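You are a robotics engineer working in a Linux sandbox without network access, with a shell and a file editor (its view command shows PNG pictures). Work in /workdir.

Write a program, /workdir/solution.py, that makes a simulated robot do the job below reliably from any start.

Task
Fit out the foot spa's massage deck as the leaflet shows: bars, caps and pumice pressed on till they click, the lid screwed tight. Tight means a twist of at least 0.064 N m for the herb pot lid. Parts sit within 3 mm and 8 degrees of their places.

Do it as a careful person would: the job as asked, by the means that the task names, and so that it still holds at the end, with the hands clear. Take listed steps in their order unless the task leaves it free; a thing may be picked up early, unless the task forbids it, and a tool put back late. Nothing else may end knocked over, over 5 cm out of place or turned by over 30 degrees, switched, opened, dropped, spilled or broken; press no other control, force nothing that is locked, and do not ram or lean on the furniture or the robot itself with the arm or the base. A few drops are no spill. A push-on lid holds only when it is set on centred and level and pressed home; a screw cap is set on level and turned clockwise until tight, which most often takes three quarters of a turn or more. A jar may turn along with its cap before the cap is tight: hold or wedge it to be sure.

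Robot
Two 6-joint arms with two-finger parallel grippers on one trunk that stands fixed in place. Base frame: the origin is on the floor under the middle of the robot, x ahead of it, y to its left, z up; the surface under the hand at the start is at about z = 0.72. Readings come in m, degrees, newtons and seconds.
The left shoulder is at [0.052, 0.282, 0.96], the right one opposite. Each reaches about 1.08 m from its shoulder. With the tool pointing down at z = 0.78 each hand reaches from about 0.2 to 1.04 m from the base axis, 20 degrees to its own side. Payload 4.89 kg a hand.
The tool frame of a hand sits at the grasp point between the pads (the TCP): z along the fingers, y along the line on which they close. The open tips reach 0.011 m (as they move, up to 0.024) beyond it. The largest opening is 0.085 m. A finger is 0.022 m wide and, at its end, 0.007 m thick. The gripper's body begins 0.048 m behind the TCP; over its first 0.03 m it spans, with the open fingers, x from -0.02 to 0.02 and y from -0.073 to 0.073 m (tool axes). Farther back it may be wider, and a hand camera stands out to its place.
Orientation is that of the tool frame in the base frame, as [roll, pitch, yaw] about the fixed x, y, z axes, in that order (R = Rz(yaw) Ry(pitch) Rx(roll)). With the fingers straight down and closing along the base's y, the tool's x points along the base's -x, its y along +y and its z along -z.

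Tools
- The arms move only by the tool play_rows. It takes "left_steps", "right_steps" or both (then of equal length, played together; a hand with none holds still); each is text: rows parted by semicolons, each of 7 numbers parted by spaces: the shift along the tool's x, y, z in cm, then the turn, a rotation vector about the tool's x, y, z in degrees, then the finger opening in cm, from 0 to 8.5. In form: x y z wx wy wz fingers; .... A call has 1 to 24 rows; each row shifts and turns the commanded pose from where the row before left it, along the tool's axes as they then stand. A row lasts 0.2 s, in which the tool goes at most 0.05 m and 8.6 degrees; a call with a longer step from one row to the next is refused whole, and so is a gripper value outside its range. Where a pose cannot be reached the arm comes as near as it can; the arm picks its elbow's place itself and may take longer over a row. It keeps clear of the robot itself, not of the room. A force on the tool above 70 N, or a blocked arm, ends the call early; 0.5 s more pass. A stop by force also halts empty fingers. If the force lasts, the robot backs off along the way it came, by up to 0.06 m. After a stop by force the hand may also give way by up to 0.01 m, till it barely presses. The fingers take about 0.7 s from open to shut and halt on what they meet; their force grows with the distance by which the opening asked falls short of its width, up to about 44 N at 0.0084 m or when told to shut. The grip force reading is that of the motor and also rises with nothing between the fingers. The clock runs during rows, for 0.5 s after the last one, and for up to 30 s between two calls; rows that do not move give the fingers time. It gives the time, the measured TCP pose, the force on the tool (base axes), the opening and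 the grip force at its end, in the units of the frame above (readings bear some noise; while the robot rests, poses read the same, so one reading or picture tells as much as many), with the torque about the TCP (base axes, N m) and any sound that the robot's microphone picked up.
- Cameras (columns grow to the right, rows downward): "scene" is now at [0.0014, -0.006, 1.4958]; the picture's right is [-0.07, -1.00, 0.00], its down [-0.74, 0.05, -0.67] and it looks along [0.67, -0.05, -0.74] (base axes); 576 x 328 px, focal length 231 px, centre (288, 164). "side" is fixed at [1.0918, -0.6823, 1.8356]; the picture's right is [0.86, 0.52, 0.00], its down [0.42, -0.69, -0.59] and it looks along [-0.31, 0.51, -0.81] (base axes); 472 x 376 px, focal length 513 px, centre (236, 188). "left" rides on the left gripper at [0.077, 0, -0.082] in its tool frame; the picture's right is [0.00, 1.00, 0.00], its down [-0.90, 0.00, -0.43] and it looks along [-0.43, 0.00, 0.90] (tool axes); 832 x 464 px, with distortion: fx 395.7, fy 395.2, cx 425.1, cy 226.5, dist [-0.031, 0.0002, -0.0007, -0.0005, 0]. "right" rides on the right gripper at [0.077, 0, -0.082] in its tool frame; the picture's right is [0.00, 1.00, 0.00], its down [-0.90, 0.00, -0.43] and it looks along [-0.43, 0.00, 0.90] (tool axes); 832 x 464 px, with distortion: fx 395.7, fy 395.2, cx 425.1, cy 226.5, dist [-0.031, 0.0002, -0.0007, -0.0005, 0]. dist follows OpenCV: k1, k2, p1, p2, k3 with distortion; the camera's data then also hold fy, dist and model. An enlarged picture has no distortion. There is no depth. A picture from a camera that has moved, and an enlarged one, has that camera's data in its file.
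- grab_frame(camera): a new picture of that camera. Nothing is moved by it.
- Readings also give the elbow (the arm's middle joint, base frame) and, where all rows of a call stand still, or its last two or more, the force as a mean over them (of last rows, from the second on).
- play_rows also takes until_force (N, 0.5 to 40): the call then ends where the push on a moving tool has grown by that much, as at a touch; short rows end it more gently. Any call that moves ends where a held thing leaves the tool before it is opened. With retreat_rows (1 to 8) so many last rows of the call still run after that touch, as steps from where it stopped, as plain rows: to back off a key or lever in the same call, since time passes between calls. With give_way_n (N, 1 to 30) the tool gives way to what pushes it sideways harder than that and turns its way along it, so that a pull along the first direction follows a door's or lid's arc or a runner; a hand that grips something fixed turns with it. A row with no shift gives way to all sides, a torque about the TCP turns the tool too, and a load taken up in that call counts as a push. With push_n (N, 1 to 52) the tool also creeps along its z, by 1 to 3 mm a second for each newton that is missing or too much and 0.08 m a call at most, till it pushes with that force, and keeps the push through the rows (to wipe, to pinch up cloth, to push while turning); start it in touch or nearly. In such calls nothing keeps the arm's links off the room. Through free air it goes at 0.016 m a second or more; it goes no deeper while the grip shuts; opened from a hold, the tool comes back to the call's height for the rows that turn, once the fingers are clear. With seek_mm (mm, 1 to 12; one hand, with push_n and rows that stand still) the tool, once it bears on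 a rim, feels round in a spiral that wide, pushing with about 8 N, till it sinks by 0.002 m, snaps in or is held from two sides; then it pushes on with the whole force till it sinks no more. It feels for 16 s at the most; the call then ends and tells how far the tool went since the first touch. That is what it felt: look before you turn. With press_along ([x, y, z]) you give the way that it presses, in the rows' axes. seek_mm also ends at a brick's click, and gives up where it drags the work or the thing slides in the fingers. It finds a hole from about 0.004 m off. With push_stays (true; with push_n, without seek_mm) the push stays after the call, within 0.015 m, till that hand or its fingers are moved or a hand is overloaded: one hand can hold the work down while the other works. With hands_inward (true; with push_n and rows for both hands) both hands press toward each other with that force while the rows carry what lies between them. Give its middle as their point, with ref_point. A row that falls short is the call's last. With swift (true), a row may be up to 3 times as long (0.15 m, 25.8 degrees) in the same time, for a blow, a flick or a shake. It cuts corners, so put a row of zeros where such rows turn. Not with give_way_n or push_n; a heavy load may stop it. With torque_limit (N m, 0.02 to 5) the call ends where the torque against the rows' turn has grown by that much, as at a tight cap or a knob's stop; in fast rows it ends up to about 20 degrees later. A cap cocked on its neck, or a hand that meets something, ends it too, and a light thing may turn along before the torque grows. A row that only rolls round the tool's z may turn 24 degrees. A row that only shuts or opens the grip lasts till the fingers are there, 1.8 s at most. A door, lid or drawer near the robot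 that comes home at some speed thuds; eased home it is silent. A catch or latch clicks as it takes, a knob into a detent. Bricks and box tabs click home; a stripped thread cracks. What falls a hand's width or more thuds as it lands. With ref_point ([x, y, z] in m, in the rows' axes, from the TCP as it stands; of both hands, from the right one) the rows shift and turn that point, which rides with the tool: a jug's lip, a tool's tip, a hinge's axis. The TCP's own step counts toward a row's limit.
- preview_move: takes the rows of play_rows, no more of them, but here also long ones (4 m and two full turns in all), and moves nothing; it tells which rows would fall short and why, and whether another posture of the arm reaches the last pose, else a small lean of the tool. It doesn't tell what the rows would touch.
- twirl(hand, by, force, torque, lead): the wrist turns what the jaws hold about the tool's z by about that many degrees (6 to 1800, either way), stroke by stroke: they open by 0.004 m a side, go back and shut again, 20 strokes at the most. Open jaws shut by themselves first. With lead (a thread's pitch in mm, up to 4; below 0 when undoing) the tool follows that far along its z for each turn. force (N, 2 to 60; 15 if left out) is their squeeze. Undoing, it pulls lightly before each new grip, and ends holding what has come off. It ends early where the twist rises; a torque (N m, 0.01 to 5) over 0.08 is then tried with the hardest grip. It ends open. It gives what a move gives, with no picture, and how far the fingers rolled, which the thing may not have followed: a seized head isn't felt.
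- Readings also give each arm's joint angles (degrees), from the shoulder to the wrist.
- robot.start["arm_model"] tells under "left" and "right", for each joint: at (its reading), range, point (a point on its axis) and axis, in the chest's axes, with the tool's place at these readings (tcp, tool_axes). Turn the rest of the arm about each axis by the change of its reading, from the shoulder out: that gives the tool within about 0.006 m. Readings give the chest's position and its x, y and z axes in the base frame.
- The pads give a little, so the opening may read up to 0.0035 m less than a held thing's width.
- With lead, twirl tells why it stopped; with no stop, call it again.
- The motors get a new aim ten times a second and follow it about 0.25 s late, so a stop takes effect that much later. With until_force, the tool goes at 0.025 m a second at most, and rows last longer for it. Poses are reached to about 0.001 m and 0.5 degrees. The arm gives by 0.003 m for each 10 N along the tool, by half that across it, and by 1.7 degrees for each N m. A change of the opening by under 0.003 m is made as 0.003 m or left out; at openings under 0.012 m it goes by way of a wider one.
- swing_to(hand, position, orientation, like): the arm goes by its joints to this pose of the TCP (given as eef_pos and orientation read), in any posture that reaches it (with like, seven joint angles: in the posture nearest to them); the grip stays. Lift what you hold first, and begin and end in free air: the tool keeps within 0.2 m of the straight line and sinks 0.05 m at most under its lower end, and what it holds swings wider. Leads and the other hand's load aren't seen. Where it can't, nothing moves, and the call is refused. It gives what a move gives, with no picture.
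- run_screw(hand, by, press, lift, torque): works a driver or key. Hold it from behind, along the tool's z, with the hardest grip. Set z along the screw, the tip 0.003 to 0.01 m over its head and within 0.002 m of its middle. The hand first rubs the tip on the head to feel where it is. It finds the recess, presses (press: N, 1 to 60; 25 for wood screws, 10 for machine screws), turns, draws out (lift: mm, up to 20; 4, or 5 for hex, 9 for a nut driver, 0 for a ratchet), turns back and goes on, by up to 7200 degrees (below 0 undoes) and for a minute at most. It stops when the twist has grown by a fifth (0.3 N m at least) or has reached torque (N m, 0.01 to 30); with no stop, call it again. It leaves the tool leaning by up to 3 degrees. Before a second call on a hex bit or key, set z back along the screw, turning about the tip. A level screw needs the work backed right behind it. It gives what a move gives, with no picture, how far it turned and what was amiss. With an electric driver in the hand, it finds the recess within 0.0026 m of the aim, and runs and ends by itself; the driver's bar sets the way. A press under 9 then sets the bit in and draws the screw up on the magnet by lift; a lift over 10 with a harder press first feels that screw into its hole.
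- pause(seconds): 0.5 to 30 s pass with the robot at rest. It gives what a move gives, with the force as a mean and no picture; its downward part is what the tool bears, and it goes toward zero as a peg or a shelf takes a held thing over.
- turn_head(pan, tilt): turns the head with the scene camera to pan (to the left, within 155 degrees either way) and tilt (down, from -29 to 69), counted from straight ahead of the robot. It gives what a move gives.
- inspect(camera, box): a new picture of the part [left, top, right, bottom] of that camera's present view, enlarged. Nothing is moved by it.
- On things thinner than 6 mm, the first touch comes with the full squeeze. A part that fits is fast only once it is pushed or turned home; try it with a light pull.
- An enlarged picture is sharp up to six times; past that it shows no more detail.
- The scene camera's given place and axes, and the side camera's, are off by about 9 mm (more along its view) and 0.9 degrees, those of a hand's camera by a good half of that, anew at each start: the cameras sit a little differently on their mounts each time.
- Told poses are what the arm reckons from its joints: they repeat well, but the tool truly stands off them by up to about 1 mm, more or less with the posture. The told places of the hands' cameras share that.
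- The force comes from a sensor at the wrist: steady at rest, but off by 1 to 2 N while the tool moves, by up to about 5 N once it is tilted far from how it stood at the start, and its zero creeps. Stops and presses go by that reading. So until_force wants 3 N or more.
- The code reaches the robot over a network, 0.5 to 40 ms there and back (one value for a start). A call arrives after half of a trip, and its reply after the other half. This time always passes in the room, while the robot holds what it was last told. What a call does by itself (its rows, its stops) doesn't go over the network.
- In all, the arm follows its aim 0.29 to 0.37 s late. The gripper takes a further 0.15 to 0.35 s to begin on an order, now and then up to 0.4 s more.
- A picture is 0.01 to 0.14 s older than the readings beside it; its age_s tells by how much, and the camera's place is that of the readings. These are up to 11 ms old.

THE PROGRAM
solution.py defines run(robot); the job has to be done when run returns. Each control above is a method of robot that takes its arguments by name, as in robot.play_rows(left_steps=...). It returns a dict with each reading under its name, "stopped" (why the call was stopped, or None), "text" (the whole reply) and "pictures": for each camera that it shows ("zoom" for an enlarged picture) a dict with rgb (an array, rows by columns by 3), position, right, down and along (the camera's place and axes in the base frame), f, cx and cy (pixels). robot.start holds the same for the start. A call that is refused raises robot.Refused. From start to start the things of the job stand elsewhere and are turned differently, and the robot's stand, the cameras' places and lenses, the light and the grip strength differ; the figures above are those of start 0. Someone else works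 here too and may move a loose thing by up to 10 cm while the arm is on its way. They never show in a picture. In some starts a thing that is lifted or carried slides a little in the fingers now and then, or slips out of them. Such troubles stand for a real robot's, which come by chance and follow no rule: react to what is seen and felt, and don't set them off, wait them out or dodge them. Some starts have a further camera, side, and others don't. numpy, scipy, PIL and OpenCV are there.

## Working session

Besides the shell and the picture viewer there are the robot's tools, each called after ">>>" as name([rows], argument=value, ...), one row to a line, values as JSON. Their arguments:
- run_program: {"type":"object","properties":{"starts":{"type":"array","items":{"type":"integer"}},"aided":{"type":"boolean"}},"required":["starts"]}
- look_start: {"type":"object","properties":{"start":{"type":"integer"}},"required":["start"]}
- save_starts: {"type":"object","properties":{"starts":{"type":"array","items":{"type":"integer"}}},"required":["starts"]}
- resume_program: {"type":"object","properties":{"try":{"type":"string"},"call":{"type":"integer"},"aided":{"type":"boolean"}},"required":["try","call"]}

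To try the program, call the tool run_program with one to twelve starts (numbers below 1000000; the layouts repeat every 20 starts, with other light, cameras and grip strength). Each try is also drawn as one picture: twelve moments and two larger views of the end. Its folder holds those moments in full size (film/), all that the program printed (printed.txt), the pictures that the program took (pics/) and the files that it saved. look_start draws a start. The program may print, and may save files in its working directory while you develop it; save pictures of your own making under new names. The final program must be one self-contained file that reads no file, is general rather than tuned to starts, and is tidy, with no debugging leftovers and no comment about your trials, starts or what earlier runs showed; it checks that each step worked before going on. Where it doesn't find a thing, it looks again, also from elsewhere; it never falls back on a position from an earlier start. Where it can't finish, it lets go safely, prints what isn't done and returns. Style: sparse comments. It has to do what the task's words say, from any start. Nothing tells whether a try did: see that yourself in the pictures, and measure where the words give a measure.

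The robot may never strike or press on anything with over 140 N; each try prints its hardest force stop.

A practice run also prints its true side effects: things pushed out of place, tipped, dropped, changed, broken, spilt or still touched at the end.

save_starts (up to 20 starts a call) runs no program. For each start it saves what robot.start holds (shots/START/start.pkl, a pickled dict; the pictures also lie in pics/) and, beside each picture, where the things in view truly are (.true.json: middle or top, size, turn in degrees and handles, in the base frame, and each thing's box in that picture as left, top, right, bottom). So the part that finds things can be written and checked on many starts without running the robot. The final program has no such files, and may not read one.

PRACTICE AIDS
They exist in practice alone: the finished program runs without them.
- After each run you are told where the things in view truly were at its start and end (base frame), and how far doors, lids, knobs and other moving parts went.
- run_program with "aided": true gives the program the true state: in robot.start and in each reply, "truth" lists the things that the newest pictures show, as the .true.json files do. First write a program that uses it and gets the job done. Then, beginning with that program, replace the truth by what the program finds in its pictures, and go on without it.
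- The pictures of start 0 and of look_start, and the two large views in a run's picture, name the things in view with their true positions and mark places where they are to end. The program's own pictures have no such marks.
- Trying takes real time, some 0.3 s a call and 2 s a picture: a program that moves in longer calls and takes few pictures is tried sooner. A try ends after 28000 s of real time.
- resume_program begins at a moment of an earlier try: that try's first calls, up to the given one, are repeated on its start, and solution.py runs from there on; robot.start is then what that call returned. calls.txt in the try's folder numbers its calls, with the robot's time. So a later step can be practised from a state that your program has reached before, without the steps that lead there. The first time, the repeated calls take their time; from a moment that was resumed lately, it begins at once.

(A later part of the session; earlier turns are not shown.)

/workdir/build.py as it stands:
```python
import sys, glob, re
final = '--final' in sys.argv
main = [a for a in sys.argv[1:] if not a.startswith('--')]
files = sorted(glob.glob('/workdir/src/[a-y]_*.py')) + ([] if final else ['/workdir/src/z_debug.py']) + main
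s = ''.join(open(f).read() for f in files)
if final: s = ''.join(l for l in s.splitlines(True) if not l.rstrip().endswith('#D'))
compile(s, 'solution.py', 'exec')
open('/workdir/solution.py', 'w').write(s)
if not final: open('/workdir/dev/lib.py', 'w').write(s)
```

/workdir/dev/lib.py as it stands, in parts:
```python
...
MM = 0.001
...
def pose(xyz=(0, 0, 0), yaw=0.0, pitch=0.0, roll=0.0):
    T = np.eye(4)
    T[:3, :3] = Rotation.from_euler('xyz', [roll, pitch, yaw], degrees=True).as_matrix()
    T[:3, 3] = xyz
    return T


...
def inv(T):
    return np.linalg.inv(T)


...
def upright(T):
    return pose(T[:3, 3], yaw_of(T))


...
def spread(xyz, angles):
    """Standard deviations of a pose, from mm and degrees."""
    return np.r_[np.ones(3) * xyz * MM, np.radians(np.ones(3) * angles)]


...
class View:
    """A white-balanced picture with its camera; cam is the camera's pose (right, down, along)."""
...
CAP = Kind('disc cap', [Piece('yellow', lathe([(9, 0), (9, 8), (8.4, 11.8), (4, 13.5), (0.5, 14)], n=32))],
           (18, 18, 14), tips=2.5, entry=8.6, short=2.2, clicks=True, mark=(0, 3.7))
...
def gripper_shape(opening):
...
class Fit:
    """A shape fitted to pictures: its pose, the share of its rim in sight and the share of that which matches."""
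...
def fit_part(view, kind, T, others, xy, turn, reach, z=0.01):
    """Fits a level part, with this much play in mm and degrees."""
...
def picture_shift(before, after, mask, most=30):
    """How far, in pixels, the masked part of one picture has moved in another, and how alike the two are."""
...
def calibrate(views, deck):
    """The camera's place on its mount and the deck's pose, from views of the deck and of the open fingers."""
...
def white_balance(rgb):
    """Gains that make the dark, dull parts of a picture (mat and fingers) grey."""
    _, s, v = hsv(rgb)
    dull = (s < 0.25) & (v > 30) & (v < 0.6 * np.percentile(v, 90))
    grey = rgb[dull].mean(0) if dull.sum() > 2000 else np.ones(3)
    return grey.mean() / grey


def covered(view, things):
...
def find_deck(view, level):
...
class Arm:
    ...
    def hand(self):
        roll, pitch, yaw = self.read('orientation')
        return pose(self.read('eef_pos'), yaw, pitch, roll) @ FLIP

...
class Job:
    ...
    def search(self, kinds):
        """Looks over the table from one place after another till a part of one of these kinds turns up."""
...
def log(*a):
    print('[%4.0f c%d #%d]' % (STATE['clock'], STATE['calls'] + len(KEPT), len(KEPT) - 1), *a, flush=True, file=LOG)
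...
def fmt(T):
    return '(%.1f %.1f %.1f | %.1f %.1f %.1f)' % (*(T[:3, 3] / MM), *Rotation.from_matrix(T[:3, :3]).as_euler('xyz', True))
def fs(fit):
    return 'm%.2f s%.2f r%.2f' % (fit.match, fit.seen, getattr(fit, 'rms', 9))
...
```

```bash
cd /workdir && grep -n -A42 "disc cap" runs/026_start36/log.txt | cut -c1-230 | head -120
```

```text
122:[ 407 c216 #51] == left disc cap (604.6 -130.8 728.6 | 0.0 0.0 -0.0) -> (46.0 108.0 27.1 | 0.0 0.0 0.0) 0
123-[ 411 c218 #52] look (604.9 -130.3 728.6 | 0.0 0.0 -0.0) 14.0 0 0.036000000000000004
124-[ 416 c221 #53]   around m1.00 s1.00 r0.22 vs above (0.3 -0.1 0.0 | 0.0 0.0 0.0) z error 0.7
125-[ 417 c222 #53]   grip F[0.1 0.3 0.4] T[-0.05  0.01  0.01] w18.3 g21 18.0
126-[ 417 c222 #53]   load (-0.1 0.0 -26.5 | 0.0 0.0 0.0)
127-[ 424 c226 #54]   held [-3  1] 0.51 0.4  w18.3 g20
128-[ 424 c226 #54]   deck m0 (745.0 -0.2 728.6 | 0.0 0.0 -0.0) at seat (-0.2 0.2 0.0 | 0.0 0.0 0.0)
129-[ 428 c228 #54]    ~ stopped in row 12 (left hand): touch
130-[ 428 c228 #54]   gap (0, 0) -0.9 (0.3 0.2 1.3 | -0.0 -0.3 0.0) F[0.7 0.7 1.5] T[-0.1   0.03  0.01] w18.3 g21
131-[ 436 c233 #54]    ~ stopped in row 10 (left hand): touch
132-[ 436 c233 #54]   tips touch 1.9 F[0.2 0.  2.1] T[-0.01  0.07  0.02] w0.0 g26
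133-[ 438 c234 #54]    ~ heard: snap
134-[ 440 c235 #54]   press 30 0.3
135-[ 443 c238 #55]   survey m0.84 s0.67 r0.10 (745.3 -0.6 728.7 | 0.0 -0.0 -0.0)
136:[ 443 c238 #55] == left disc cap (620.9 -80.3 728.6 | 0.0 0.0 -0.0) -> (-46.0 108.0 27.1 | 0.0 0.0 0.0) 0
137-[ 446 c240 #56] look (620.9 -80.5 728.6 | 0.0 0.0 -0.0) 14.0 0 0.036000000000000004
138-[ 451 c243 #57]   around m0.98 s1.00 r0.16 vs above (0.2 0.1 -0.0 | 0.0 0.0 0.0) z error 0.3
139-[ 453 c244 #57]   grip F[0.1 0.7 0.6] T[-0.1   0.01  0.02] w18.3 g20 18.0
140-[ 453 c244 #57]   load (0.7 0.0 -26.6 | 0.0 0.0 0.0)
141-[ 459 c248 #58]   held [-1  1] 0.48 0.4  w18.3 g21
142-[ 459 c248 #58]   deck m0 (745.3 -0.3 728.7 | 0.0 0.0 -0.0) at seat (0.0 0.2 0.0 | 0.0 0.0 0.0)
143-[ 464 c250 #58]    ~ stopped in row 12 (left hand): touch
144-[ 464 c250 #58]   gap (0, 0) -1.1 (0.2 -0.3 1.1 | -0.0 -0.3 0.0) F[0.6 0.3 2.4] T[-0.05  0.08  0.01] w18.3 g20
145-[ 471 c255 #58]    ~ stopped in row 10 (left hand): touch
146-[ 471 c255 #58]   tips touch 1.9 F[0.4 0.2 1.1] T[-0.03  0.07  0.02] w0.0 g26
147-[ 473 c256 #58]    ~ heard: snap
148-[ 474 c257 #58]   press 30 0.6
149-[ 478 c260 #59]   survey m0.86 s0.67 r0.09 (745.2 -0.5 728.7 | 0.0 -0.0 -0.0)
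150-[ 478 c260 #59] == right toe pad (850.7 -219.2 728.6 | 0.0 0.0 -10.0) -> (66.0 -107.0 14.0 | 0.0 0.0 90.0) 0
151-[ 484 c261 #59] off aim (1.5 -0.5 2.9 | 0.2 0.5 -0.0)
152-[ 491 c264 #60]   survey m0.83 s0.67 r0.13 (745.3 -0.6 729.1 | -0.0 -0.0 0.1)
153-[ 494 c266 #61] look (851.1 -219.5 729.0 | 0.0 0.0 -10.9) 13.9 0 0.052000000000000005
154-[ 499 c269 #62]   around m1.00 s1.00 r0.07 vs above (-0.2 -0.0 -0.0 | -0.0 0.0 -0.0) z error -0.3
155-[ 502 c270 #62]   grip F[-1.3 -0.2  1.9] T[ 0.03 -0.12  0.04] w32.8 g17 34.0
156-[ 502 c270 #62]   load (-0.6 0.0 -29.6 | 0.0 0.0 0.0)
157-[ 510 c274 #63]   held [-3  0] 0.41 0.0  w32.8 g17
158-[ 510 c274 #63]   deck m0 (745.3 -0.6 729.1 | 0.0 0.0 0.1) at seat (0.0 0.0 0.0 | 0.0 0.0 0.0)
159-[ 514 c276 #63]   gap (0, 0) -0.0 (-0.6 0.2 -0.0 | 0.0 -0.1 0.2) F[-1.2  0.   6.5] T[-0.05  0.    0.02] w32.8 g17
160-[ 522 c280 #64]   survey m0.81 s0.61 r0.12 (745.2 -0.6 729.1 | 0.0 -0.0 0.1)
161-[ 522 c280 #64] == right toe pad (863.1 -303.5 729.0 | 0.0 0.0 100.2) -> (-66.0 -107.0 14.0 | 0.0 0.0 90.0) 0
162-[ 526 c282 #65] look (862.8 -303.3 729.0 | 0.0 0.0 99.8) 12.5 180 0.052000000000000005
163-[ 531 c285 #66]   around m1.00 s1.00 r0.03 vs above (0.2 0.2 -0.0 | -0.0 0.0 0.1) z error 0.4
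164-[ 533 c286 #66]   grip F[-0.6  0.5  4. ] T[-0.09 -0.09  0.04] w32.8 g17 34.0
165-[ 533 c286 #66]   load (-0.3 -0.0 -31.0 | 0.0 0.0 0.0)
166-[ 540 c290 #67]   held [ 1 -1] 0.57 -0.4  w32.8 g17
167-[ 540 c290 #67]   deck m0 (745.0 -0.4 729.1 | 0.0 0.0 0.1) at seat (-0.2 0.2 0.0 | 0.0 0.0 0.0)
168-[ 544 c292 #67]    ~ stopped in row 9 (right hand): touch
169-[ 544 c292 #67]   gap (0, 0) 0.5 (-0.1 0.2 0.5 | 0.2 -0.2 0.0) F[-1.4 -0.1  3. ] T[-0.02 -0.14  0.04] w32.8 g17
170-[ 551 c296 #68]   survey m0.74 s0.55 r0.06 (745.2 -0.7 729.1 | 0.0 -0.0 0.0)
171-[ 551 c296 #68] == right herb basket (641.9 -325.7 729.0 | 0.0 0.0 -0.0) -> (0.0 -141.0 14.0 | 0.0 0.0 0.0) 0
172-[ 555 c298 #69] look (643.0 -327.5 729.0 | 0.0 0.0 -0.0) 14.0 0 0.057
173-[ 560 c301 #70]   around m0.91 s1.00 r0.04 vs above (0.0 0.4 -0.0 | -0.0 -0.0 0.0) z error 0.1
174-[ 562 c302 #70]   grip F[-1.1  0.4  1.8] T[-0.09 -0.12  0.03] w39.4 g17 39.0
175-[ 562 c302 #70]   load (-0.3 0.0 -43.3 | 0.0 0.0 0.0)
176-[ 568 c306 #71]   held [0 0] 0.48 0.0  w39.4 g17
177-[ 568 c306 #71]   deck m0 (745.2 -0.7 729.1 | 0.0 0.0 0.0) at seat (0.0 0.0 0.0 | 0.0 0.0 0.0)
178-[ 574 c308 #71]   gap (0, 0) 0.0 (0.2 0.2 0.0 | 0.0 -0.2 -0.2) F[0.2 0.3 7.6] T[ 0.   -0.09  0.01] w39.4 g17
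```

```bash
cd /workdir && sed -n 205,285p runs/025_start36/calls.txt | tr '\n' ';'; echo; ls runs/025_start36/pics | grep zoom | grep png | sed -n 48,64p | tr '\n' ' '; ls runs/025_start36
```

```text
205 391.0 s play_rows;206 392.4 s play_rows;207 392.4 s inspect;208 396.4 s play_rows;209 396.4 s inspect;210 401.4 s play_rows;211 401.4 s inspect;212 405.5 s play_rows;213 405.5 s inspect;214 409.5 s play_rows;215 409.6 s inspect;216 415.6 s play_rows;217 415.6 s inspect;218 417.3 s play_rows;219 420.8 s play_rows;220 420.8 s inspect;221 422.6 s play_rows;222 423.9 s play_rows;223 425.9 s play_rows;224 427.6 s play_rows;225 427.6 s inspect;226 429.1 s play_rows;227 434.1 s play_rows;228 435.7 s play_rows;229 436.9 s play_rows;230 439.4 s play_rows;231 439.4 s inspect;232 442.9 s play_rows;233 443.0 s inspect;234 444.7 s play_rows;235 448.1 s play_rows;236 448.1 s inspect;237 450.4 s play_rows;238 451.9 s play_rows;239 455.1 s play_rows;240 456.7 s play_rows;241 456.8 s inspect;242 458.4 s play_rows;243 461.0 s play_rows;244 462.0 s play_rows;245 463.4 s play_rows;246 465.2 s play_rows;247 466.2 s play_rows;248 467.6 s play_rows;249 469.4 s play_rows;250 470.4 s play_rows;251 471.8 s play_rows;252 473.6 s play_rows;253 474.7 s play_rows;254 476.1 s play_rows;255 477.9 s play_rows;256 478.9 s play_rows;257 480.3 s play_rows;258 482.0 s play_rows;259 483.0 s play_rows;260 484.4 s play_rows;261 486.3 s play_rows;262 487.9 s play_rows;263 489.2 s play_rows;264 490.2 s play_rows;265 491.6 s play_rows;266 494.2 s play_rows;267 496.0 s play_rows;268 497.6 s play_rows;269 499.5 s play_rows;270 501.7 s play_rows;271 503.5 s play_rows;272 505.7 s play_rows;273 506.9 s play_rows;274 509.5 s play_rows;275 509.6 s inspect;276 512.5 s play_rows;277 512.5 s inspect;278 514.3 s play_rows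;279 517.7 s play_rows;280 517.7 s inspect;281 519.4 s play_rows;282 520.7 s play_rows;283 523.3 s play_rows;284 524.9 s play_rows;285 525.0 s inspect;
235_zoom.png 237_zoom.png 240_zoom.png 243_zoom.png 246_zoom.png 248_zoom.png 250_zoom.png 252_zoom.png 254_zoom.png 258_zoom.png 263_zoom.png 270_zoom.png 272_zoom.png 275_zoom.png 280_zoom.png 316_zoom.png 318_zoom.png calls.txt
film
film.png
pics
printed.txt
solution.py
```

```bash
cd /workdir && ls runs/025_start36/pics | tr '\n' ' ' | cut -c1-3000; echo; grep -c inspect runs/025_start36/calls.txt; grep inspect runs/025_start36/calls.txt | awk '{printf "%s ",$1}'
```

```text
000_left.json 000_left.png 000_right.json 000_right.png 000_scene.json 000_scene.png 000_side.json 000_side.png 003_zoom.json 003_zoom.png 006_zoom.json 006_zoom.png 008_zoom.json 008_zoom.png 011_zoom.json 011_zoom.png 017_zoom.json 017_zoom.png 019_zoom.json 019_zoom.png 022_zoom.json 022_zoom.png 024_zoom.json 024_zoom.png 027_zoom.json 027_zoom.png 031_zoom.json 031_zoom.png 037_zoom.json 037_zoom.png 045_zoom.json 045_zoom.png 047_zoom.json 047_zoom.png 051_zoom.json 051_zoom.png 058_zoom.json 058_zoom.png 065_zoom.json 065_zoom.png 068_zoom.json 068_zoom.png 071_zoom.json 071_zoom.png 077_zoom.json 077_zoom.png 085_zoom.json 085_zoom.png 087_zoom.json 087_zoom.png 091_zoom.json 091_zoom.png 097_zoom.json 097_zoom.png 104_zoom.json 104_zoom.png 106_zoom.json 106_zoom.png 110_zoom.json 110_zoom.png 116_zoom.json 116_zoom.png 123_zoom.json 123_zoom.png 125_zoom.json 125_zoom.png 129_zoom.json 129_zoom.png 134_zoom.json 134_zoom.png 141_zoom.json 141_zoom.png 143_zoom.json 143_zoom.png 147_zoom.json 147_zoom.png 152_zoom.json 152_zoom.png 166_zoom.json 166_zoom.png 168_zoom.json 168_zoom.png 172_zoom.json 172_zoom.png 178_zoom.json 178_zoom.png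 192_zoom.json 192_zoom.png 194_zoom.json 194_zoom.png 197_zoom.json 197_zoom.png 204_zoom.json 204_zoom.png 217_zoom.json 217_zoom.png 220_zoom.json 220_zoom.png 223_zoom.json 223_zoom.png 228_zoom.json 228_zoom.png 235_zoom.json 235_zoom.png 237_zoom.json 237_zoom.png 240_zoom.json 240_zoom.png 243_zoom.json 243_zoom.png 246_zoom.json 246_zoom.png 248_zoom.json 248_zoom.png 250_zoom.json 250_zoom.png 252_zoom.json 252_zoom.png 254_zoom.json 254_zoom.png 258_zoom.json 258_zoom.png 263_zoom.json 263_zoom.png 270_zoom.json 270_zoom.png 272_zoom.json 272_zoom.png 275_zoom.json 275_zoom.png 280_zoom.json 280_zoom.png 316_zoom.json 316_zoom.png 318_zoom.json 318_zoom.png 322_zoom.json 322_zoom.png 327_zoom.json 327_zoom.png 340_zoom.json 340_zoom.png 343_zoom.json 343_zoom.png 345_zoom.json 345_zoom.png 348_zoom.json 348_zoom.png 354_zoom.json 354_zoom.png 360_zoom.json 360_zoom.png 362_zoom.json 362_zoom.png 365_zoom.json 365_zoom.png 371_zoom.json 371_zoom.png 377_zoom.json 377_zoom.png 379_zoom.json 379_zoom.png 382_zoom.json 382_zoom.png 387_zoom.json 387_zoom.png 394_zoom.json 394_zoom.png 396_zoom.json 396_zoom.png 399_zoom.json 399_zoom.png 404_zoom.json 404_zoom.png 411_zoom.json 411_zoom.png 413_zoom.json 413_zoom.png 416_zoom.json 416_zoom.png 421_zoom.json 421_zoom.png 451_zoom.json 451_zoom.png 454_zoom.json 454_zoom.png 457_zoom.json 457_zoom.png 462_zoom.json 462_zoom.png 475_zoom.json 475_zoom.png 

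92
3 5 7 9 13 15 17 19 21 24 29 35 37 40 45 51 53 56 61 67 69 72 77 83 85 88 93 99 101 104 109 115 117 120 125 137 139 142 148 160 162 165 171 183 185 188 193 199 201 204 207 209 211 213 215 217 220 225 231 233 236 241 275 277 280 285 297 300 302 305 310 316 318 321 326 332 334 337 342 348 350 353 358 364 366 369 374 402 405 408 413 425 
```

```bash
cd /workdir && python3 -c "
import cv2, numpy as np
d='runs/025_start36/pics/'
ims=[cv2.imread(d+f'{n}_zoom.png') for n in (272,275,280,316)]
print([i.shape for i in ims])
a=[cv2.resize(i[100:420,230:630],None,fx=2,fy=2,interpolation=cv2.INTER_CUBIC) for i in ims]
cv2.imwrite('pics/m1.png',np.vstack([np.hstack(a[:2]),np.hstack(a[2:])]))
"
```

```text
[(461, 832, 3), (461, 832, 3), (461, 832, 3), (461, 832, 3)]
```

View /workdir/pics/m1.png

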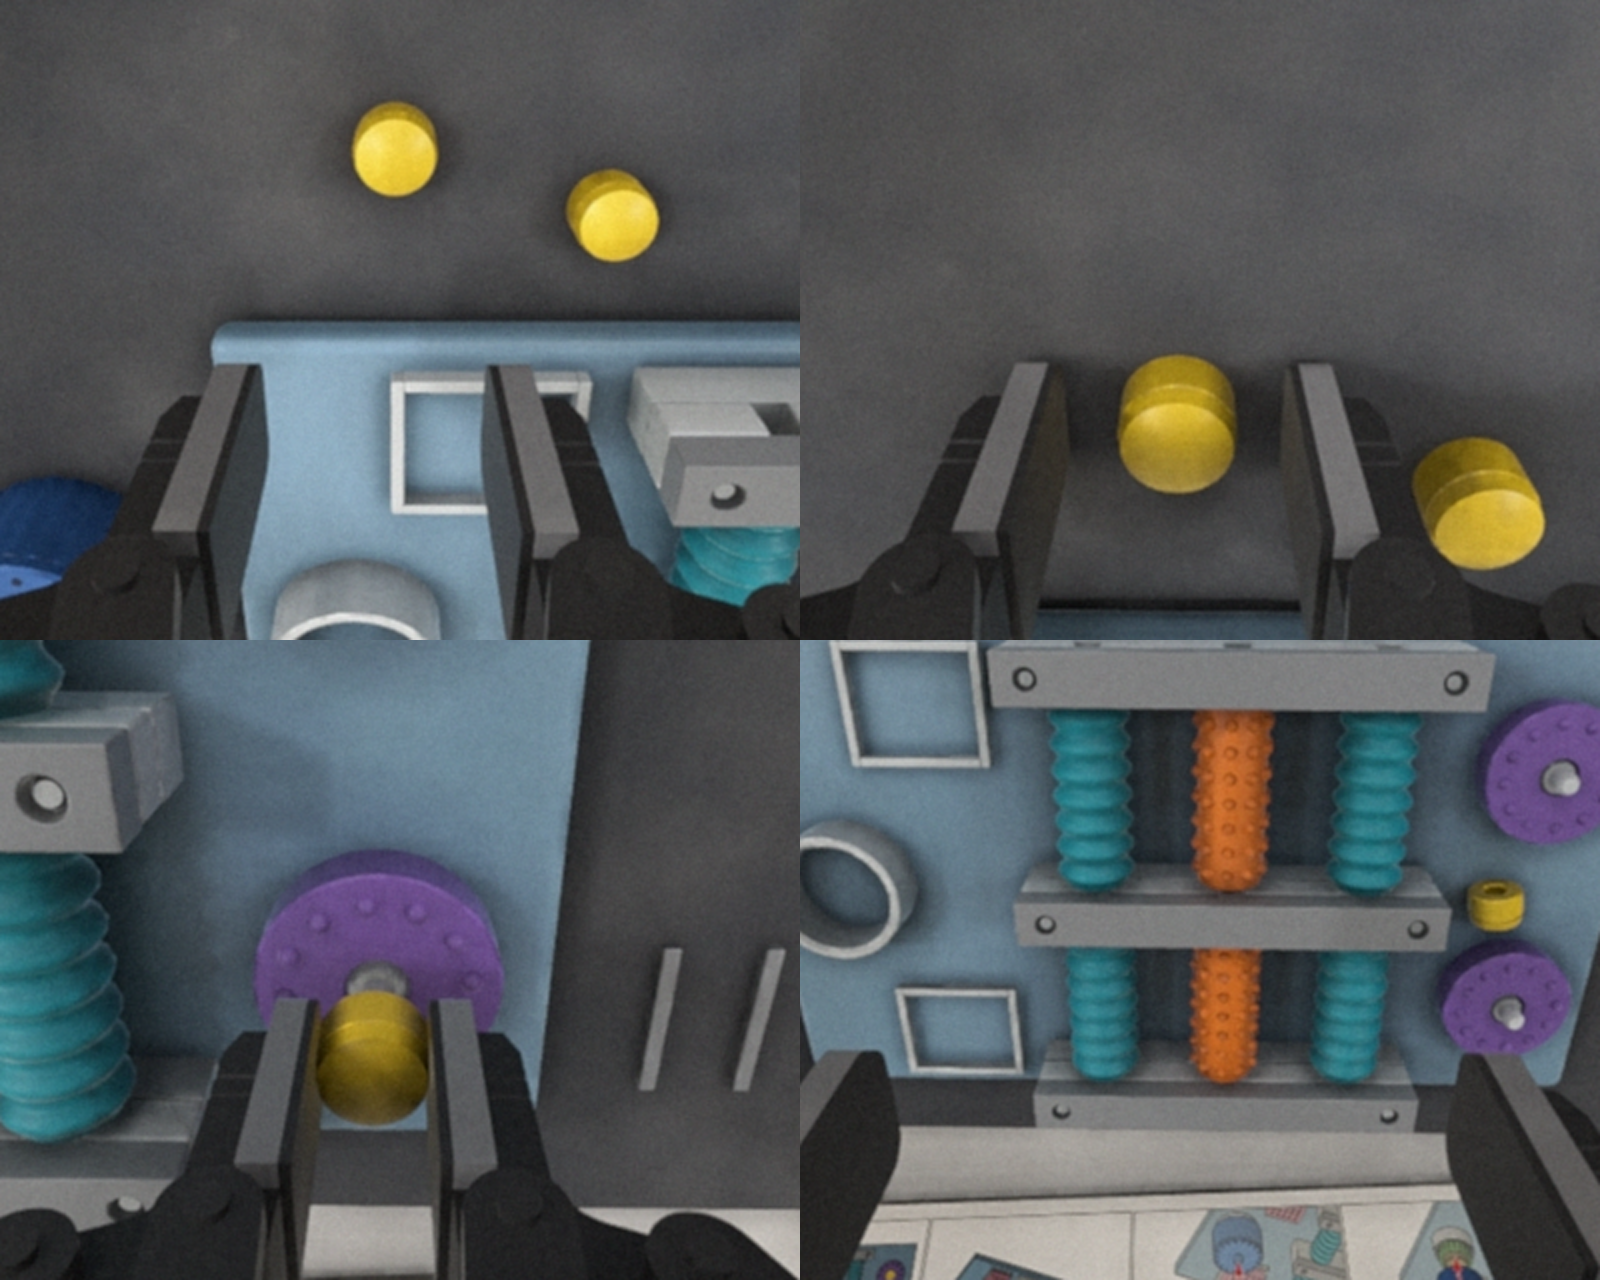

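```bash
cd /workdir && cat > solution.py <<'EOF'
import numpy as np
def run(robot):
    r = robot.start
    print({k: r[k] for k in r if k.startswith('left_')})
    r = robot.grab_frame(camera='left')
    for t in r['truth']:
        if 'cap' in str(t) or 'disc' in str(t):
            print(t)
EOF
```

```text
(no output)
```

>>> resume_program(try="025_start36", call=242, aided=true)

```text
start 36: the program ran to its end; ended at 458 s after 1 calls; force stops 0; side effects: sd button is still touched; picture: runs/027_start36/film.png
truly, at the start (base frame, m): ribbed roller middle [0.815, 0.305, 0.741], turned -90.0 degrees; studded roller middle [0.815, 0.185, 0.741], turned -90.0 degrees; ribbed roller middle [0.815, 0.245, 0.741], turned -90.0 degrees; ribbed roller middle [0.705, 0.245, 0.741], turned -90.0 degrees; studded roller middle [0.705, 0.305, 0.741], turned -90.0 degrees; ribbed roller middle [0.705, 0.185, 0.741], turned -90.0 degrees; heel disc middle [0.585, 0.29, 0.734], turned -83.0 degrees; toe pad middle [0.851, -0.219, 0.736], turned 169.0 degrees; heel disc middle [0.56, 0.213, 0.734], turned 38.0 degrees; toe pad middle [0.863, -0.303, 0.736], turned -80.0 degrees; herb basket middle [0.643, -0.327, 0.743], turned 127.0 degrees; pressed herb block middle [0.706, -0.336, 0.74], turned 83.0 degrees; keeper bar middle [0.605, 0.065, 0.733], turned -89.0 degrees; keeper bar middle [0.552, 0.065, 0.733], turned -89.0 degrees; keeper bar middle [0.552, -0.115, 0.733], turned -89.0 degrees; disc cap middle [0.621, -0.08, 0.735], turned -43.0 degrees
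truly, at the end (base frame, m): ribbed roller middle [0.786, -0.047, 0.759], turned -90.0 degrees; studded roller middle [0.705, -0.001, 0.759], turned -90.0 degrees; ribbed roller middle [0.785, 0.046, 0.759], turned -90.0 degrees; ribbed roller middle [0.705, -0.047, 0.759], turned -90.0 degrees; studded roller middle [0.786, -0.001, 0.759], turned -90.0 degrees; ribbed roller middle [0.706, 0.046, 0.759], turned -90.0 degrees; heel disc middle [0.791, 0.108, 0.748], turned -83.0 degrees; toe pad middle [0.851, -0.219, 0.736], turned 169.0 degrees; heel disc middle [0.699, 0.108, 0.748], turned 38.0 degrees; toe pad middle [0.863, -0.303, 0.736], turned -80.0 degrees; herb basket middle [0.643, -0.327, 0.743], turned 127.0 degrees; pressed herb block middle [0.706, -0.336, 0.74], turned 83.0 degrees; keeper bar middle [0.825, 0.0, 0.772], turned -90.0 degrees; keeper bar middle [0.745, 0.0, 0.772], turned 90.0 degrees; keeper bar middle [0.665, 0.0, 0.772], turned 90.0 degrees; disc cap middle [0.621, -0.08, 0.735], turned -43.0 degrees
{'left_eef_pos': [0.7902, 0.1078, 0.7978], 'left_orientation': [-180.0, 0.0, -179.8], 'left_force': [0.1, 0.5, -0.2], 'left_mean force': [0.35, 0.37, -0.05], 'left_torque': [-0.06, 0.01, 0.01], 'left_width': 0.0183, 'left_gripper_force': 20.7, 'left_joint angles': [13.5, 52.1, 0.0, 65.5, 117.5, 90.0, 13.7], 'left_elbow': [0.3839, 0.3349, 1.2209]}
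{'name': 'heel disc', 'centre': [0.791, 0.108, 0.748], 'size': [0.048, 0.048, 0.013], 'yaw': -83.0, 'tilt': 0, 'foot_top_z': [0.742, 0.755]}
{'name': 'heel disc', 'centre': [0.699, 0.108, 0.748], 'size': [0.048, 0.048, 0.013], 'yaw': 38.0, 'tilt': 0, 'foot_top_z': [0.742, 0.755]}
{'name': 'disc cap', 'centre': [0.621, -0.08, 0.735], 'size': [0.018, 0.018, 0.014], 'yaw': -43.0, 'tilt': 0, 'foot_top_z': [0.728, 0.742]}
```

```bash
cd /workdir && python3 build.py && ls dev && cat src/a_geo.py | sed -n 1,200p
```

```text
ba0.py
base.py
brief.sh
cal0.npy
colors.py
deck.pkl
deck2.pkl
dims.py
dims_deck.py
dims_fing.py
dims_more.py
dims_parts.py
e1.py
e2.py
e3.py
e4.py
edit.py
geo.py
leaf.py
lib.py
lint.py
mont.py
p_drag.py
p_drop.py
p_env.py
p_flip.py
p_resume.py
show.py
slips.py
solution_final_a.py
solution_v011.py
stats.py
t_ask.py
t_bar.py
t_bar13.py
t_edge.py
t_ex3.py
t_exam.py
t_held.py
t_holes.py
t_holes2.py
t_hover.py
t_leaf.py
t_mark.py
t_plan.py
t_right.py
t_scan.py
t_seat.py
t_slide.py
t_stuck.py
t_stud.py
t_tri.py
x_cal.py
"""Fits out the foot spa's massage deck in the order of the leaflet.

The deck and the parts are found by fitting their outlines to pictures from the hand cameras. Each part is gripped,
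lined up over its seat by sight, lowered by feel, pressed or screwed home where it has to be, and looked at again.
A part that slips, tumbles or is moved is looked for, stood upright and taken anew.
"""
from itertools import combinations, product

import cv2
import numpy as np
from scipy.spatial import ConvexHull
from scipy.spatial.transform import Rotation

MM = 0.001


# ---------------------------------------------------------------- poses

def pose(xyz=(0, 0, 0), yaw=0.0, pitch=0.0, roll=0.0):
    T = np.eye(4)
    T[:3, :3] = Rotation.from_euler('xyz', [roll, pitch, yaw], degrees=True).as_matrix()
    T[:3, 3] = xyz
    return T


def twist(d):
    T = np.eye(4)
    T[:3, :3] = Rotation.from_rotvec(d[3:]).as_matrix()
    T[:3, 3] = d[:3]
    return T


def untwist(T):
    return np.r_[T[:3, 3], Rotation.from_matrix(T[:3, :3]).as_rotvec()]


def inv(T):
    return np.linalg.inv(T)


def apply(T, P):
    return np.asarray(P) @ T[:3, :3].T + T[:3, 3]


def yaw_of(T):
    return np.degrees(np.arctan2(T[1, 0], T[0, 0]))


def tilt_of(T):
    return np.degrees(np.arccos(np.clip(T[2, 2], -1, 1)))


def raised(T, dz):
    return pose((0, 0, dz)) @ T


def upright(T):
    return pose(T[:3, 3], yaw_of(T))


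def apart(A, B):
    return np.linalg.norm(A[:2, 3] - B[:2, 3])


def wrap(a, period=360.0):
    return (a + period / 2) % period - period / 2


def ramp(x, lo, hi):
    return np.clip((x - lo) / (hi - lo), 0, 1)


def spread(xyz, angles):
    """Standard deviations of a pose, from mm and degrees."""
    return np.r_[np.ones(3) * xyz * MM, np.radians(np.ones(3) * angles)]


# ---------------------------------------------------------------- shapes (given in mm)

class Piece:
    """A convex lump of one colour. Only outlines of traced pieces are looked for in pictures."""

    def __init__(self, colour, points, traced=True):
        self.colour, self.traced = colour, traced
        self.points = np.asarray(points, float) * MM
        self.low, self.high = self.points.min(0), self.points.max(0)
        self.planes = np.unique(ConvexHull(self.points).equations.round(7), axis=0)


def lathe(profile, x=0.0, y=0.0, n=48):
    a = np.arange(n) * 2 * np.pi / n
    return np.concatenate([np.c_[x + r * np.cos(a), y + r * np.sin(a), np.full(n, z)] for r, z in profile])


def along_x(profile):
    return lathe(profile, n=32)[:, [2, 0, 1]]


def brick(x, y, sx, sy, z0, z1, r=0.0, foot=False):
    """A box whose upright and top edges (with foot, also its lower ones) are rounded by r."""
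    arc = np.radians([0, 30, 60, 90])
    levels = [(r * np.cos(b), z1 - r + r * np.sin(b)) for b in arc]
    levels += [(r * np.cos(b), z0 + r - r * np.sin(b)) for b in arc] if foot else [(r, z0)]
    return np.array([[x + i * (sx / 2 - r + q * np.cos(a)), y + j * (sy / 2 - r + q * np.sin(a)), z]
                     for q, z in levels for i in (-1, 1) for j in (-1, 1) for a in arc])


# ---------------------------------------------------------------- pictures

# hue, hue tolerance, saturation from..to at which the colour begins, saturation at which it ends
COLOURS = dict(teal=(187, 12, .30, .50, 2), orange=(24, 10, .45, .65, 2), purple=(266, 22, .18, .32, 2),
               yellow=(48, 10, .50, .66, 2), pink=(345, 22, .16, .28, 2), green=(103, 30, .22, .40, 2),
               brown=(39, 12, .24, .40, .80), blue=(216, 12, .36, .50, 2), deck=(200, 25, .07, .18, .52))


def hsv(rgb):
    out = cv2.cvtColor(np.ascontiguousarray(rgb, np.float32), cv2.COLOR_RGB2HSV)
    return out[..., 0], out[..., 1] * out[..., 2] / (out[..., 2] + 4), out[..., 2]


def likeness(rgb, colour):
    h, s, _ = hsv(rgb)
    hue, tol, lo, hi, end = COLOURS[colour]
    return ramp(np.abs(wrap(h - hue)), 1.5 * tol, 0.7 * tol) * ramp(s, lo, hi) * ramp(s, end, end - .1)


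def contrast(inner, outer, colour):
    """How much the change from inner to outer looks like the rim of a thing of this colour, 0 to 1."""
    if colour in COLOURS:
        return likeness(inner, colour) - likeness(outer, colour)
    (_, si, vi), (_, so, vo) = hsv(inner), hsv(outer)
    step = np.log((vi + 8) / (vo + 8))
    if colour in ('hole', 'black'):
        return ramp(-step, .1, .7 if colour == 'hole' else 1.1)
    if colour == 'white':
        blue = [(c[..., 2] - c[..., 0]) / (c.max(-1) + 8) for c in (inner, outer)]
        return ramp(blue[1] - blue[0], .04, .25) * ramp(blue[0], .14, .06) * ramp(si, .3, .2)
    return ramp(si, .35, .22) * np.clip(np.maximum(step / .6, -step / .9) + np.maximum(so - si, 0) / .3, 0, 1)


# The hand frame is the tool frame with x and z reversed, so that z is up when the fingers point down.
FLIP = np.diag([-1.0, 1.0, -1.0, 1.0])
CAMERA = pose((-0.077, 0, 0.0813)) @ pose(pitch=-25.5) @ pose(yaw=90, roll=180)


class View:
    """A white-balanced picture with its camera; cam is the camera's pose (right, down, along)."""

    def __init__(self, picture, gains, mount):
        self.told = np.eye(4)
        axes = np.array([picture[k] for k in ('right', 'down', 'along')], float).T
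        self.told[:3, :3] = Rotation.from_matrix(axes).as_matrix()
        self.told[:3, 3] = picture['position']
        self.cam, self.hand = self.told @ mount, self.told @ inv(CAMERA)
        self.f, self.centre = float(picture['f']), np.array([picture['cx'], picture['cy']], float)
        self.rgb = cv2.GaussianBlur(picture['rgb'].astype(np.float32) * np.float32(gains), (0, 0), 0.7)
        self.size = np.array(self.rgb.shape[1::-1])
        self.gripper = []   # (shape, pose) of the fingers and of their load

    def project(self, P):
        q = (np.asarray(P) - self.cam[:3, 3]) @ self.cam[:3, :3]
        return q[..., :2] / np.maximum(q[..., 2:], 0.01) * self.f + self.centre - 0.5

    def rays(self, uv):
        q = (np.asarray(uv, float) + 0.5 - self.centre) / self.f
        return np.concatenate([q, np.ones_like(q[..., :1])], -1) @ self.cam[:3, :3].T

    def on_level(self, uv, z):
        d = self.rays(uv)
        return self.cam[:3, 3] + d * (z - self.cam[2, 3]) / np.minimum(d[..., 2:], -0.05)

    def depth(self, P):
        return (np.asarray(P) - self.cam[:3, 3]) @ self.cam[:3, 2]

    def inside(self, uv, margin=3):
        return ((uv > margin) & (uv < self.size - 1 - margin)).all(-1)

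    def sample(self, uv):
        uv = np.float32(uv)
        return cv2.remap(self.rgb, uv[..., 0], uv[..., 1], cv2.INTER_LINEAR, borderMode=cv2.BORDER_REPLICATE)

    def hit_depth(self, uv, piece, T):
        """Depth at which the rays through uv enter the piece; infinite for those that miss it."""
        out = np.full(len(uv), np.inf)
        corners = self.project(apply(T, piece.points))
        near = ((uv >= corners.min(0)) & (uv <= corners.max(0))).all(1)
        if near.any():
            eye = apply(inv(T), self.cam[:3, 3])
            rate = self.rays(uv[near]) @ T[:3, :3] @ piece.planes[:, :3].T
            t = -(piece.planes[:, :3] @ eye + piece.planes[:, 3]) / np.where(np.abs(rate) < 1e-9, 1e-9, rate)
            enter, leave = np.where(rate < 0, t, 0).max(1), np.where(rate >= 0, t, np.inf).min(1)
            out[near] = np.where(enter < leave, enter, np.inf)
        return out
```

```bash
cd /workdir && cat dev/lib.py | head -20; cat > dev/t_cap36.py <<'EOF'
import sys, json; sys.path.insert(0,'dev')
from lib import *
from PIL import Image
d='runs/025_start36/pics/'
def load(n, gains=None, mount=np.eye(4)):
    j=json.load(open(d+f'{n:03d}_zoom.json')); j['rgb']=np.array(Image.open(d+f'{n:03d}_zoom.png').convert('RGB'))
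    return j
g=white_balance(load(17)['rgb'])
import glob
names=sorted(int(f.split('/')[-1][:3]) for f in glob.glob(d+'*zoom.png'))
vs=[View(load(n),g,np.eye(4)) for n in (17,19,22,24)]
for v in vs: v.gripper.append((gripper_shape(0.085),v.hand)); print(fmt(v.hand))
mount,deck,q=calibrate(vs,upright(find_deck(vs[0],0.725)))
print(fmt(mount),fmt(deck),q)
def mk(n,w):
    v=View(load(n),g,mount); v.gripper.append((gripper_shape(w),v.hand)); return v
for a,b in ((275,280),(322,327)):
    va,vb=mk(a,0.036),mk(b,0.0183)
    T0=va.hand@pose((0,0,-0.0265))
    fa=fit_part(va,CAP,T0,[],6,3,6); print('before',fs(fa),fmt(inv(va.hand)@fa.pose))
    held=inv(va.hand)@fa.pose
    for sig in (spread([3,3,0.01],0.01),spread([3,3,3],0.01),spread([3,3,3],[0.01,15,0.01])):
        fb=Fit([vb],CAP.shape,vb.hand@held,sig,[],3*MM); print('held',fs(fb),fmt(inv(vb.hand)@fb.pose))
    vb.gripper.append((CAP.shape,vb.hand@held))
    fingers, body = (covered(vb, [thing]) for thing in vb.gripper)
    print(picture_shift(va, vb, cv2.dilate(body, np.ones((3, 3), np.uint8)) > fingers))
ims=[cv2.resize(cv2.imread(d+f'{n}_zoom.png')[255:365,360:480],None,fx=6,fy=6,interpolation=cv2.INTER_CUBIC) for n in (275,280,322,327)]
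cv2.imwrite('pics/m1.png',np.vstack([np.hstack(ims[:2]),np.hstack(ims[2:])]))
EOF
python3 dev/t_cap36.py
```

```text
"""Fits out the foot spa's massage deck in the order of the leaflet.

The deck and the parts are found by fitting their outlines to pictures from the hand cameras. Each part is gripped,
lined up over its seat by sight, lowered by feel, pressed or screwed home where it has to be, and looked at again.
A part that slips, tumbles or is moved is looked for, stood upright and taken anew.
"""
from itertools import combinations, product

import cv2
import numpy as np
from scipy.spatial import ConvexHull
from scipy.spatial.transform import Rotation

MM = 0.001


# ---------------------------------------------------------------- poses

def pose(xyz=(0, 0, 0), yaw=0.0, pitch=0.0, roll=0.0):
    T = np.eye(4)
(549.2 119.5 1080.6 | 0.0 -0.0 -0.0)
(738.8 2.8 882.1 | 0.2 0.2 -69.8)
(725.5 -16.0 842.8 | 0.0 0.1 -0.2)
(739.0 -34.2 882.4 | 0.1 0.0 70.1)
(3.4 -1.7 3.4 | 0.1 -0.4 -0.1) (744.9 -0.3 728.7 | -0.0 -0.0 -0.1) 0.767066766691673
before m0.96 s1.00 r0.32 (1.0 0.5 -26.5 | 0.0 0.0 0.0)
held m0.84 s1.00 r0.13 (0.1 -0.1 -26.5 | 0.0 0.0 0.0)
held m0.80 s1.00 r0.08 (-0.7 -0.1 -25.1 | 0.0 0.0 0.0)
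held m0.82 s1.00 r0.09 (-1.3 -0.1 -25.8 | 0.0 10.1 0.0)
(array([-2, -2]), np.float32(0.48437297))
before m0.98 s1.00 r0.25 (0.4 0.3 -26.5 | 0.0 0.0 0.0)
held m0.67 s1.00 r0.07 (0.7 -0.0 -26.5 | 0.0 0.0 0.0)
held m0.67 s1.00 r0.06 (0.5 -0.0 -26.3 | 0.0 0.0 0.0)
held m0.73 s1.00 r0.05 (-0.8 -0.1 -26.6 | -0.0 13.7 0.0)
(array([-1,  0]), np.float32(0.47982547))
```

View /workdir/pics/m1.png

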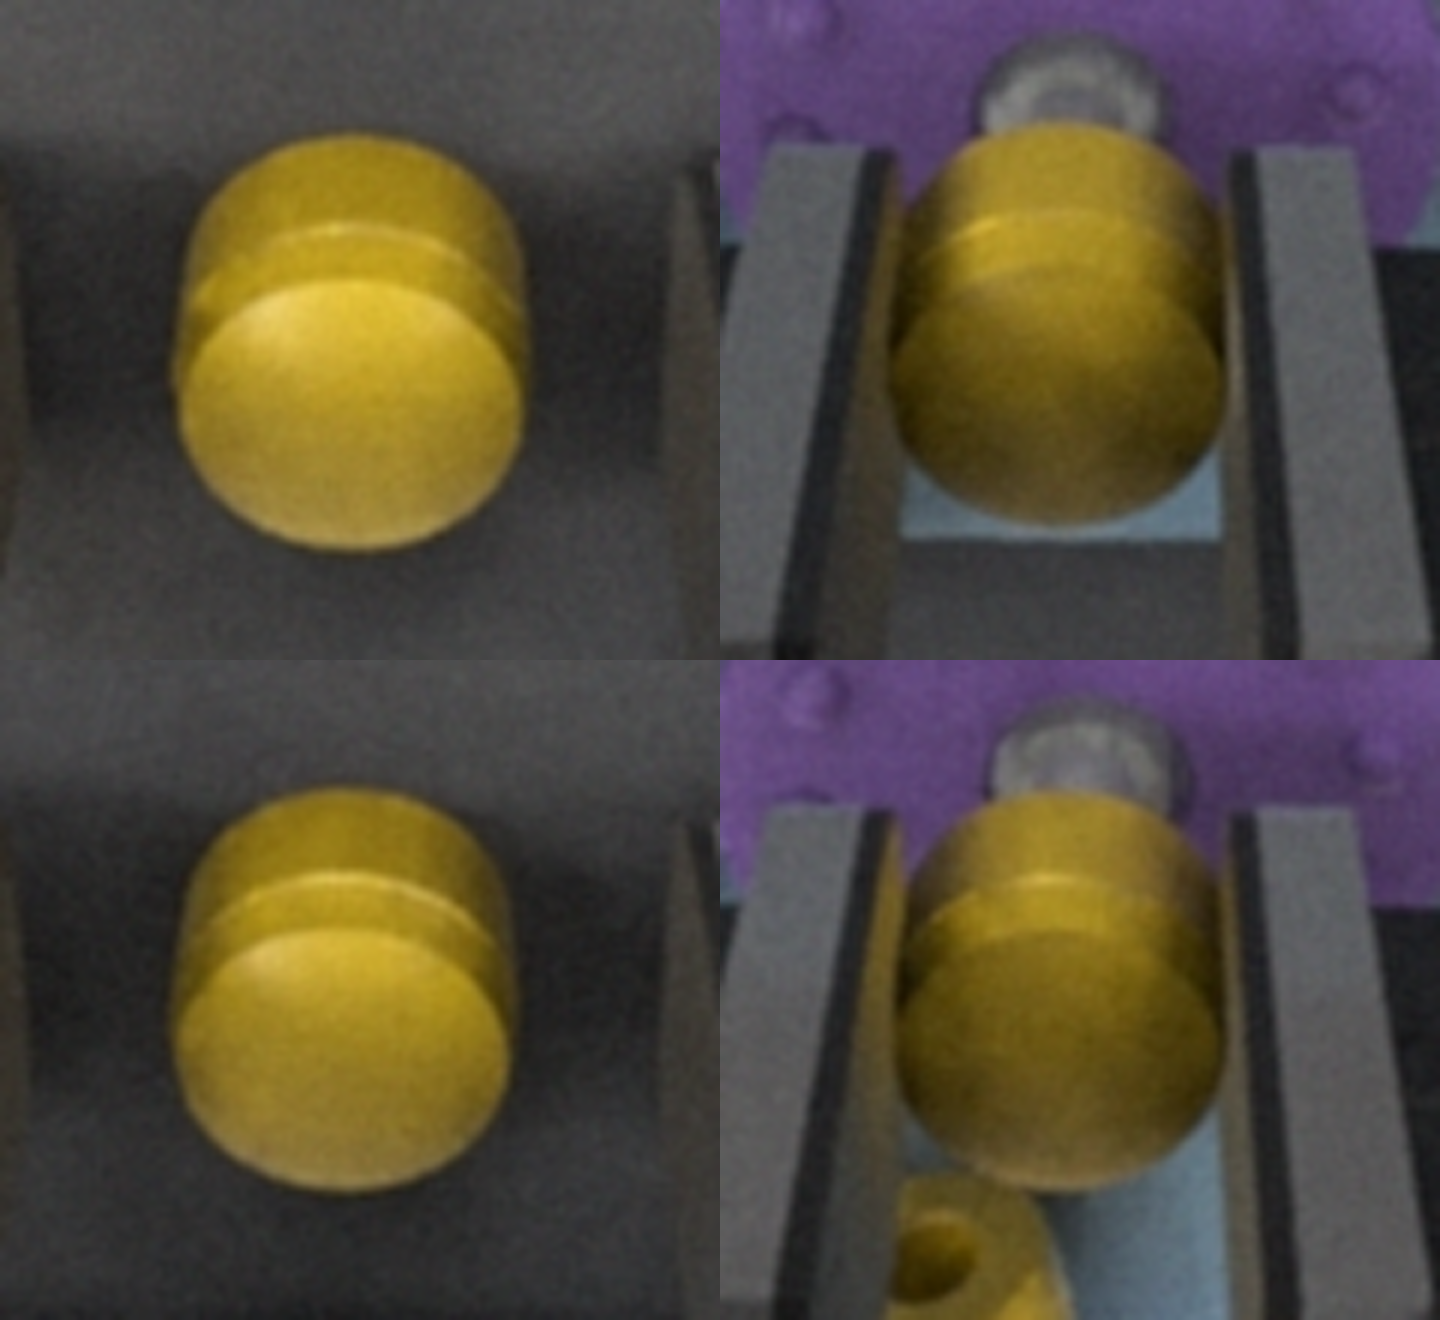

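```bash
cd /workdir && cat > dev/t_gaps.py <<'EOF'
import glob,re,collections,numpy as np
rows=collections.defaultdict(list); tips=collections.defaultdict(list); pr=collections.defaultdict(list)
for f in sorted(glob.glob('runs/0[12]*_start*/log.txt')):
    run=f.split('/')[1]
    if int(run[:3])<12: continue
    kind=None; cur=None
    for l in open(f):
        m=re.search(r'== (left|right) (ribbed roller|studded roller|keeper bar|heel disc|disc cap|toe pad|herb basket|herb block|lid|pumice) \(',l)
        if m and '->' in l and '== right right' not in l:
            kind=m.group(2); cur=[]; rows[kind].append((run,cur)); snap=False
        m=re.search(r'gap \(.*?\) (-?[\d.]+)',l)
        if m and cur is not None: cur.append(float(m.group(1)))
        m=re.search(r'tips touch (-?[\d.]+)',l)
        if m: tips[kind].append(float(m.group(1)))
        m=re.search(r'press (\d+) (-?[\d.]+)',l)
        if m: pr[kind].append((int(m.group(1)),float(m.group(2))))
for k,v in rows.items():
    v=[x for x in v if x[1]]
    last=np.array([x[1][-1] for x in v])
    print(k,len(v),'last gap %.1f..%.1f'%(last.min(),last.max()), np.percentile(last,[2,50,98]).round(1))
    for run,c in v:
        if len(c)>1: print('    ',run,c)
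for k in tips:
    print(k,'tips',len(tips[k]),np.percentile(tips[k],[0,5,50,95,100]).round(1),'press',collections.Counter(a for a,b in pr[k]),np.percentile([b for a,b in pr[k]],[0,5,50,95,100]).round(1))
EOF
python3 dev/t_gaps.py; grep -h "heard" runs/02[0-6]_start*/log.txt | sed 's/.*~ //' | cut -c1-110 | sort | uniq -c | sort -rn | head -20
```

```text
studded roller 47 last gap -2.2..4.5 [-2.  -0.5  0.7]
     023_start8 [13.3, 12.4, 9.8, 9.1, 4.4, 4.8, 4.6, 4.6, 4.8, 4.4, 4.5]
ribbed roller 91 last gap -1.6..0.9 [-1.  -0.3  0.8]
     023_start17 [16.4, -0.4]
     023_start8 [17.5, 0.1]
     024_start13 [16.9, -0.1]
keeper bar 56 last gap -0.7..13.5 [-0.2  0.5  1.5]
     023_start13 [13.4, 13.7, 13.4, 13.4, 13.6, 13.5, 13.4, 13.4, 13.5, 13.3, 13.5]
heel disc 32 last gap -0.9..0.9 [-0.7 -0.2  0.6]
     023_start17 [5.6, 5.8, 5.6, 5.6, 5.2, -0.3]
     023_start9 [13.4, 13.3, -0.0]
     024_start15 [13.6, 13.8, 0.2]
     024_start18 [14.4, 0.9]
     024_start18 [13.6, 13.4, 0.0]
disc cap 25 last gap -1.4..0.0 [-1.4 -0.7 -0.1]
toe pad 24 last gap -0.1..0.8 [-0.1  0.4  0.7]
     023_start17 [5.2, 0.3]
     024_start9 [5.2, 0.2]
herb basket 12 last gap -0.2..0.5 [-0.2  0.   0.4]
     023_start14 [15.3, 0.1]
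herb block 11 last gap -0.5..0.4 [-0.5 -0.1  0.4]
lid 10 last gap -0.7..0.5 [-0.7  0.2  0.5]
     023_start17 [5.8, 0.5]
     024_start15 [4.8, 5.1, 4.0, 5.1, 4.6, 5.0, 4.8, -0.6]
     024_start9 [4.8, 4.5, -0.7]
     026_start36 [5.5, 0.2]
pumice 10 last gap 0.3..1.0 [0.3 0.7 1. ]
keeper bar tips 55 [0.3 1.2 1.6 2.1 2.4] press Counter({30: 55, 50: 1, 52: 1}) [-0.3 -0.2  0.2  0.7  0.9]
disc cap tips 25 [1.7 1.7 2.  2.5 2.5] press Counter({30: 25}) [-0.1  0.1  0.4  0.8  0.9]
pumice tips 10 [1.3 1.3 1.6 1.9 2. ] press Counter({30: 10}) [0.  0.  0.2 0.5 0.6]
     77 heard: snap
```

```bash
cd /workdir && cat dev/p_drop.py; cat dev/edit.py; cat build.py
```

```text
_offer, _rng, _drops = Job.offer, np.random.default_rng(), {}
def offer(self, arm, seat):
    part = arm.load; kind = part.kind
    chance = 0.25 if kind in ROLLERS else 0.5 if kind is BAR else 0.75
    if _drops.get(kind, 0) < (1 if kind in ROLLERS or kind in (BASKET, BLOCK, LID, PUMICE) else 2) and _rng.random() < chance:
        _drops[kind] = _drops.get(kind, 0) + 1
        T = self.scene.deck @ seat @ inv(part.pose)
        floor = self.scene.top() + 0.01 + max(0.024, T[2, 3] - part.foot(T))
        if _rng.random() < 0.3:
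            path = arm.line(raised(arm.aim, floor - arm.aim[2, 3]), 0.045, True); k = 1
        else:
            arm.go(raised(arm.aim, floor - arm.aim[2, 3]), 0)
            path = arm.line(raised(T, floor - T[2, 3]), 0.045, True); k = int(_rng.integers(0, max(len(path) - 2, 1)))
        if k: arm.play(path[:k])
        arm.asked += 0.02
        arm.play((path[k:] + path[-1:] * 4)[:4])
        arm.asked = arm.read('width')
        log('INJECT', kind.name, fmt(inv(self.scene.deck) @ arm.hand()))
        raise Setback('injected')
    return _offer(self, arm, seat)
Job.offer = offer
def sub(path, pairs):
    s = open(path).read()
    for a, b in pairs:
        if isinstance(a, tuple):
            i = s.index(a[0]); j = s.index(a[1], i) if a[1] else len(s)
            s = s[:i] + b + s[j:]
            continue
        assert s.count(a) == 1, (path, a, s.count(a))
        s = s.replace(a, b)
    open(path, 'w').write(s)
import sys, glob, re
final = '--final' in sys.argv
main = [a for a in sys.argv[1:] if not a.startswith('--')]
files = sorted(glob.glob('/workdir/src/[a-y]_*.py')) + ([] if final else ['/workdir/src/z_debug.py']) + main
s = ''.join(open(f).read() for f in files)
if final: s = ''.join(l for l in s.splitlines(True) if not l.rstrip().endswith('#D'))
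compile(s, 'solution.py', 'exec')
open('/workdir/solution.py', 'w').write(s)
if not final: open('/workdir/dev/lib.py', 'w').write(s)
```

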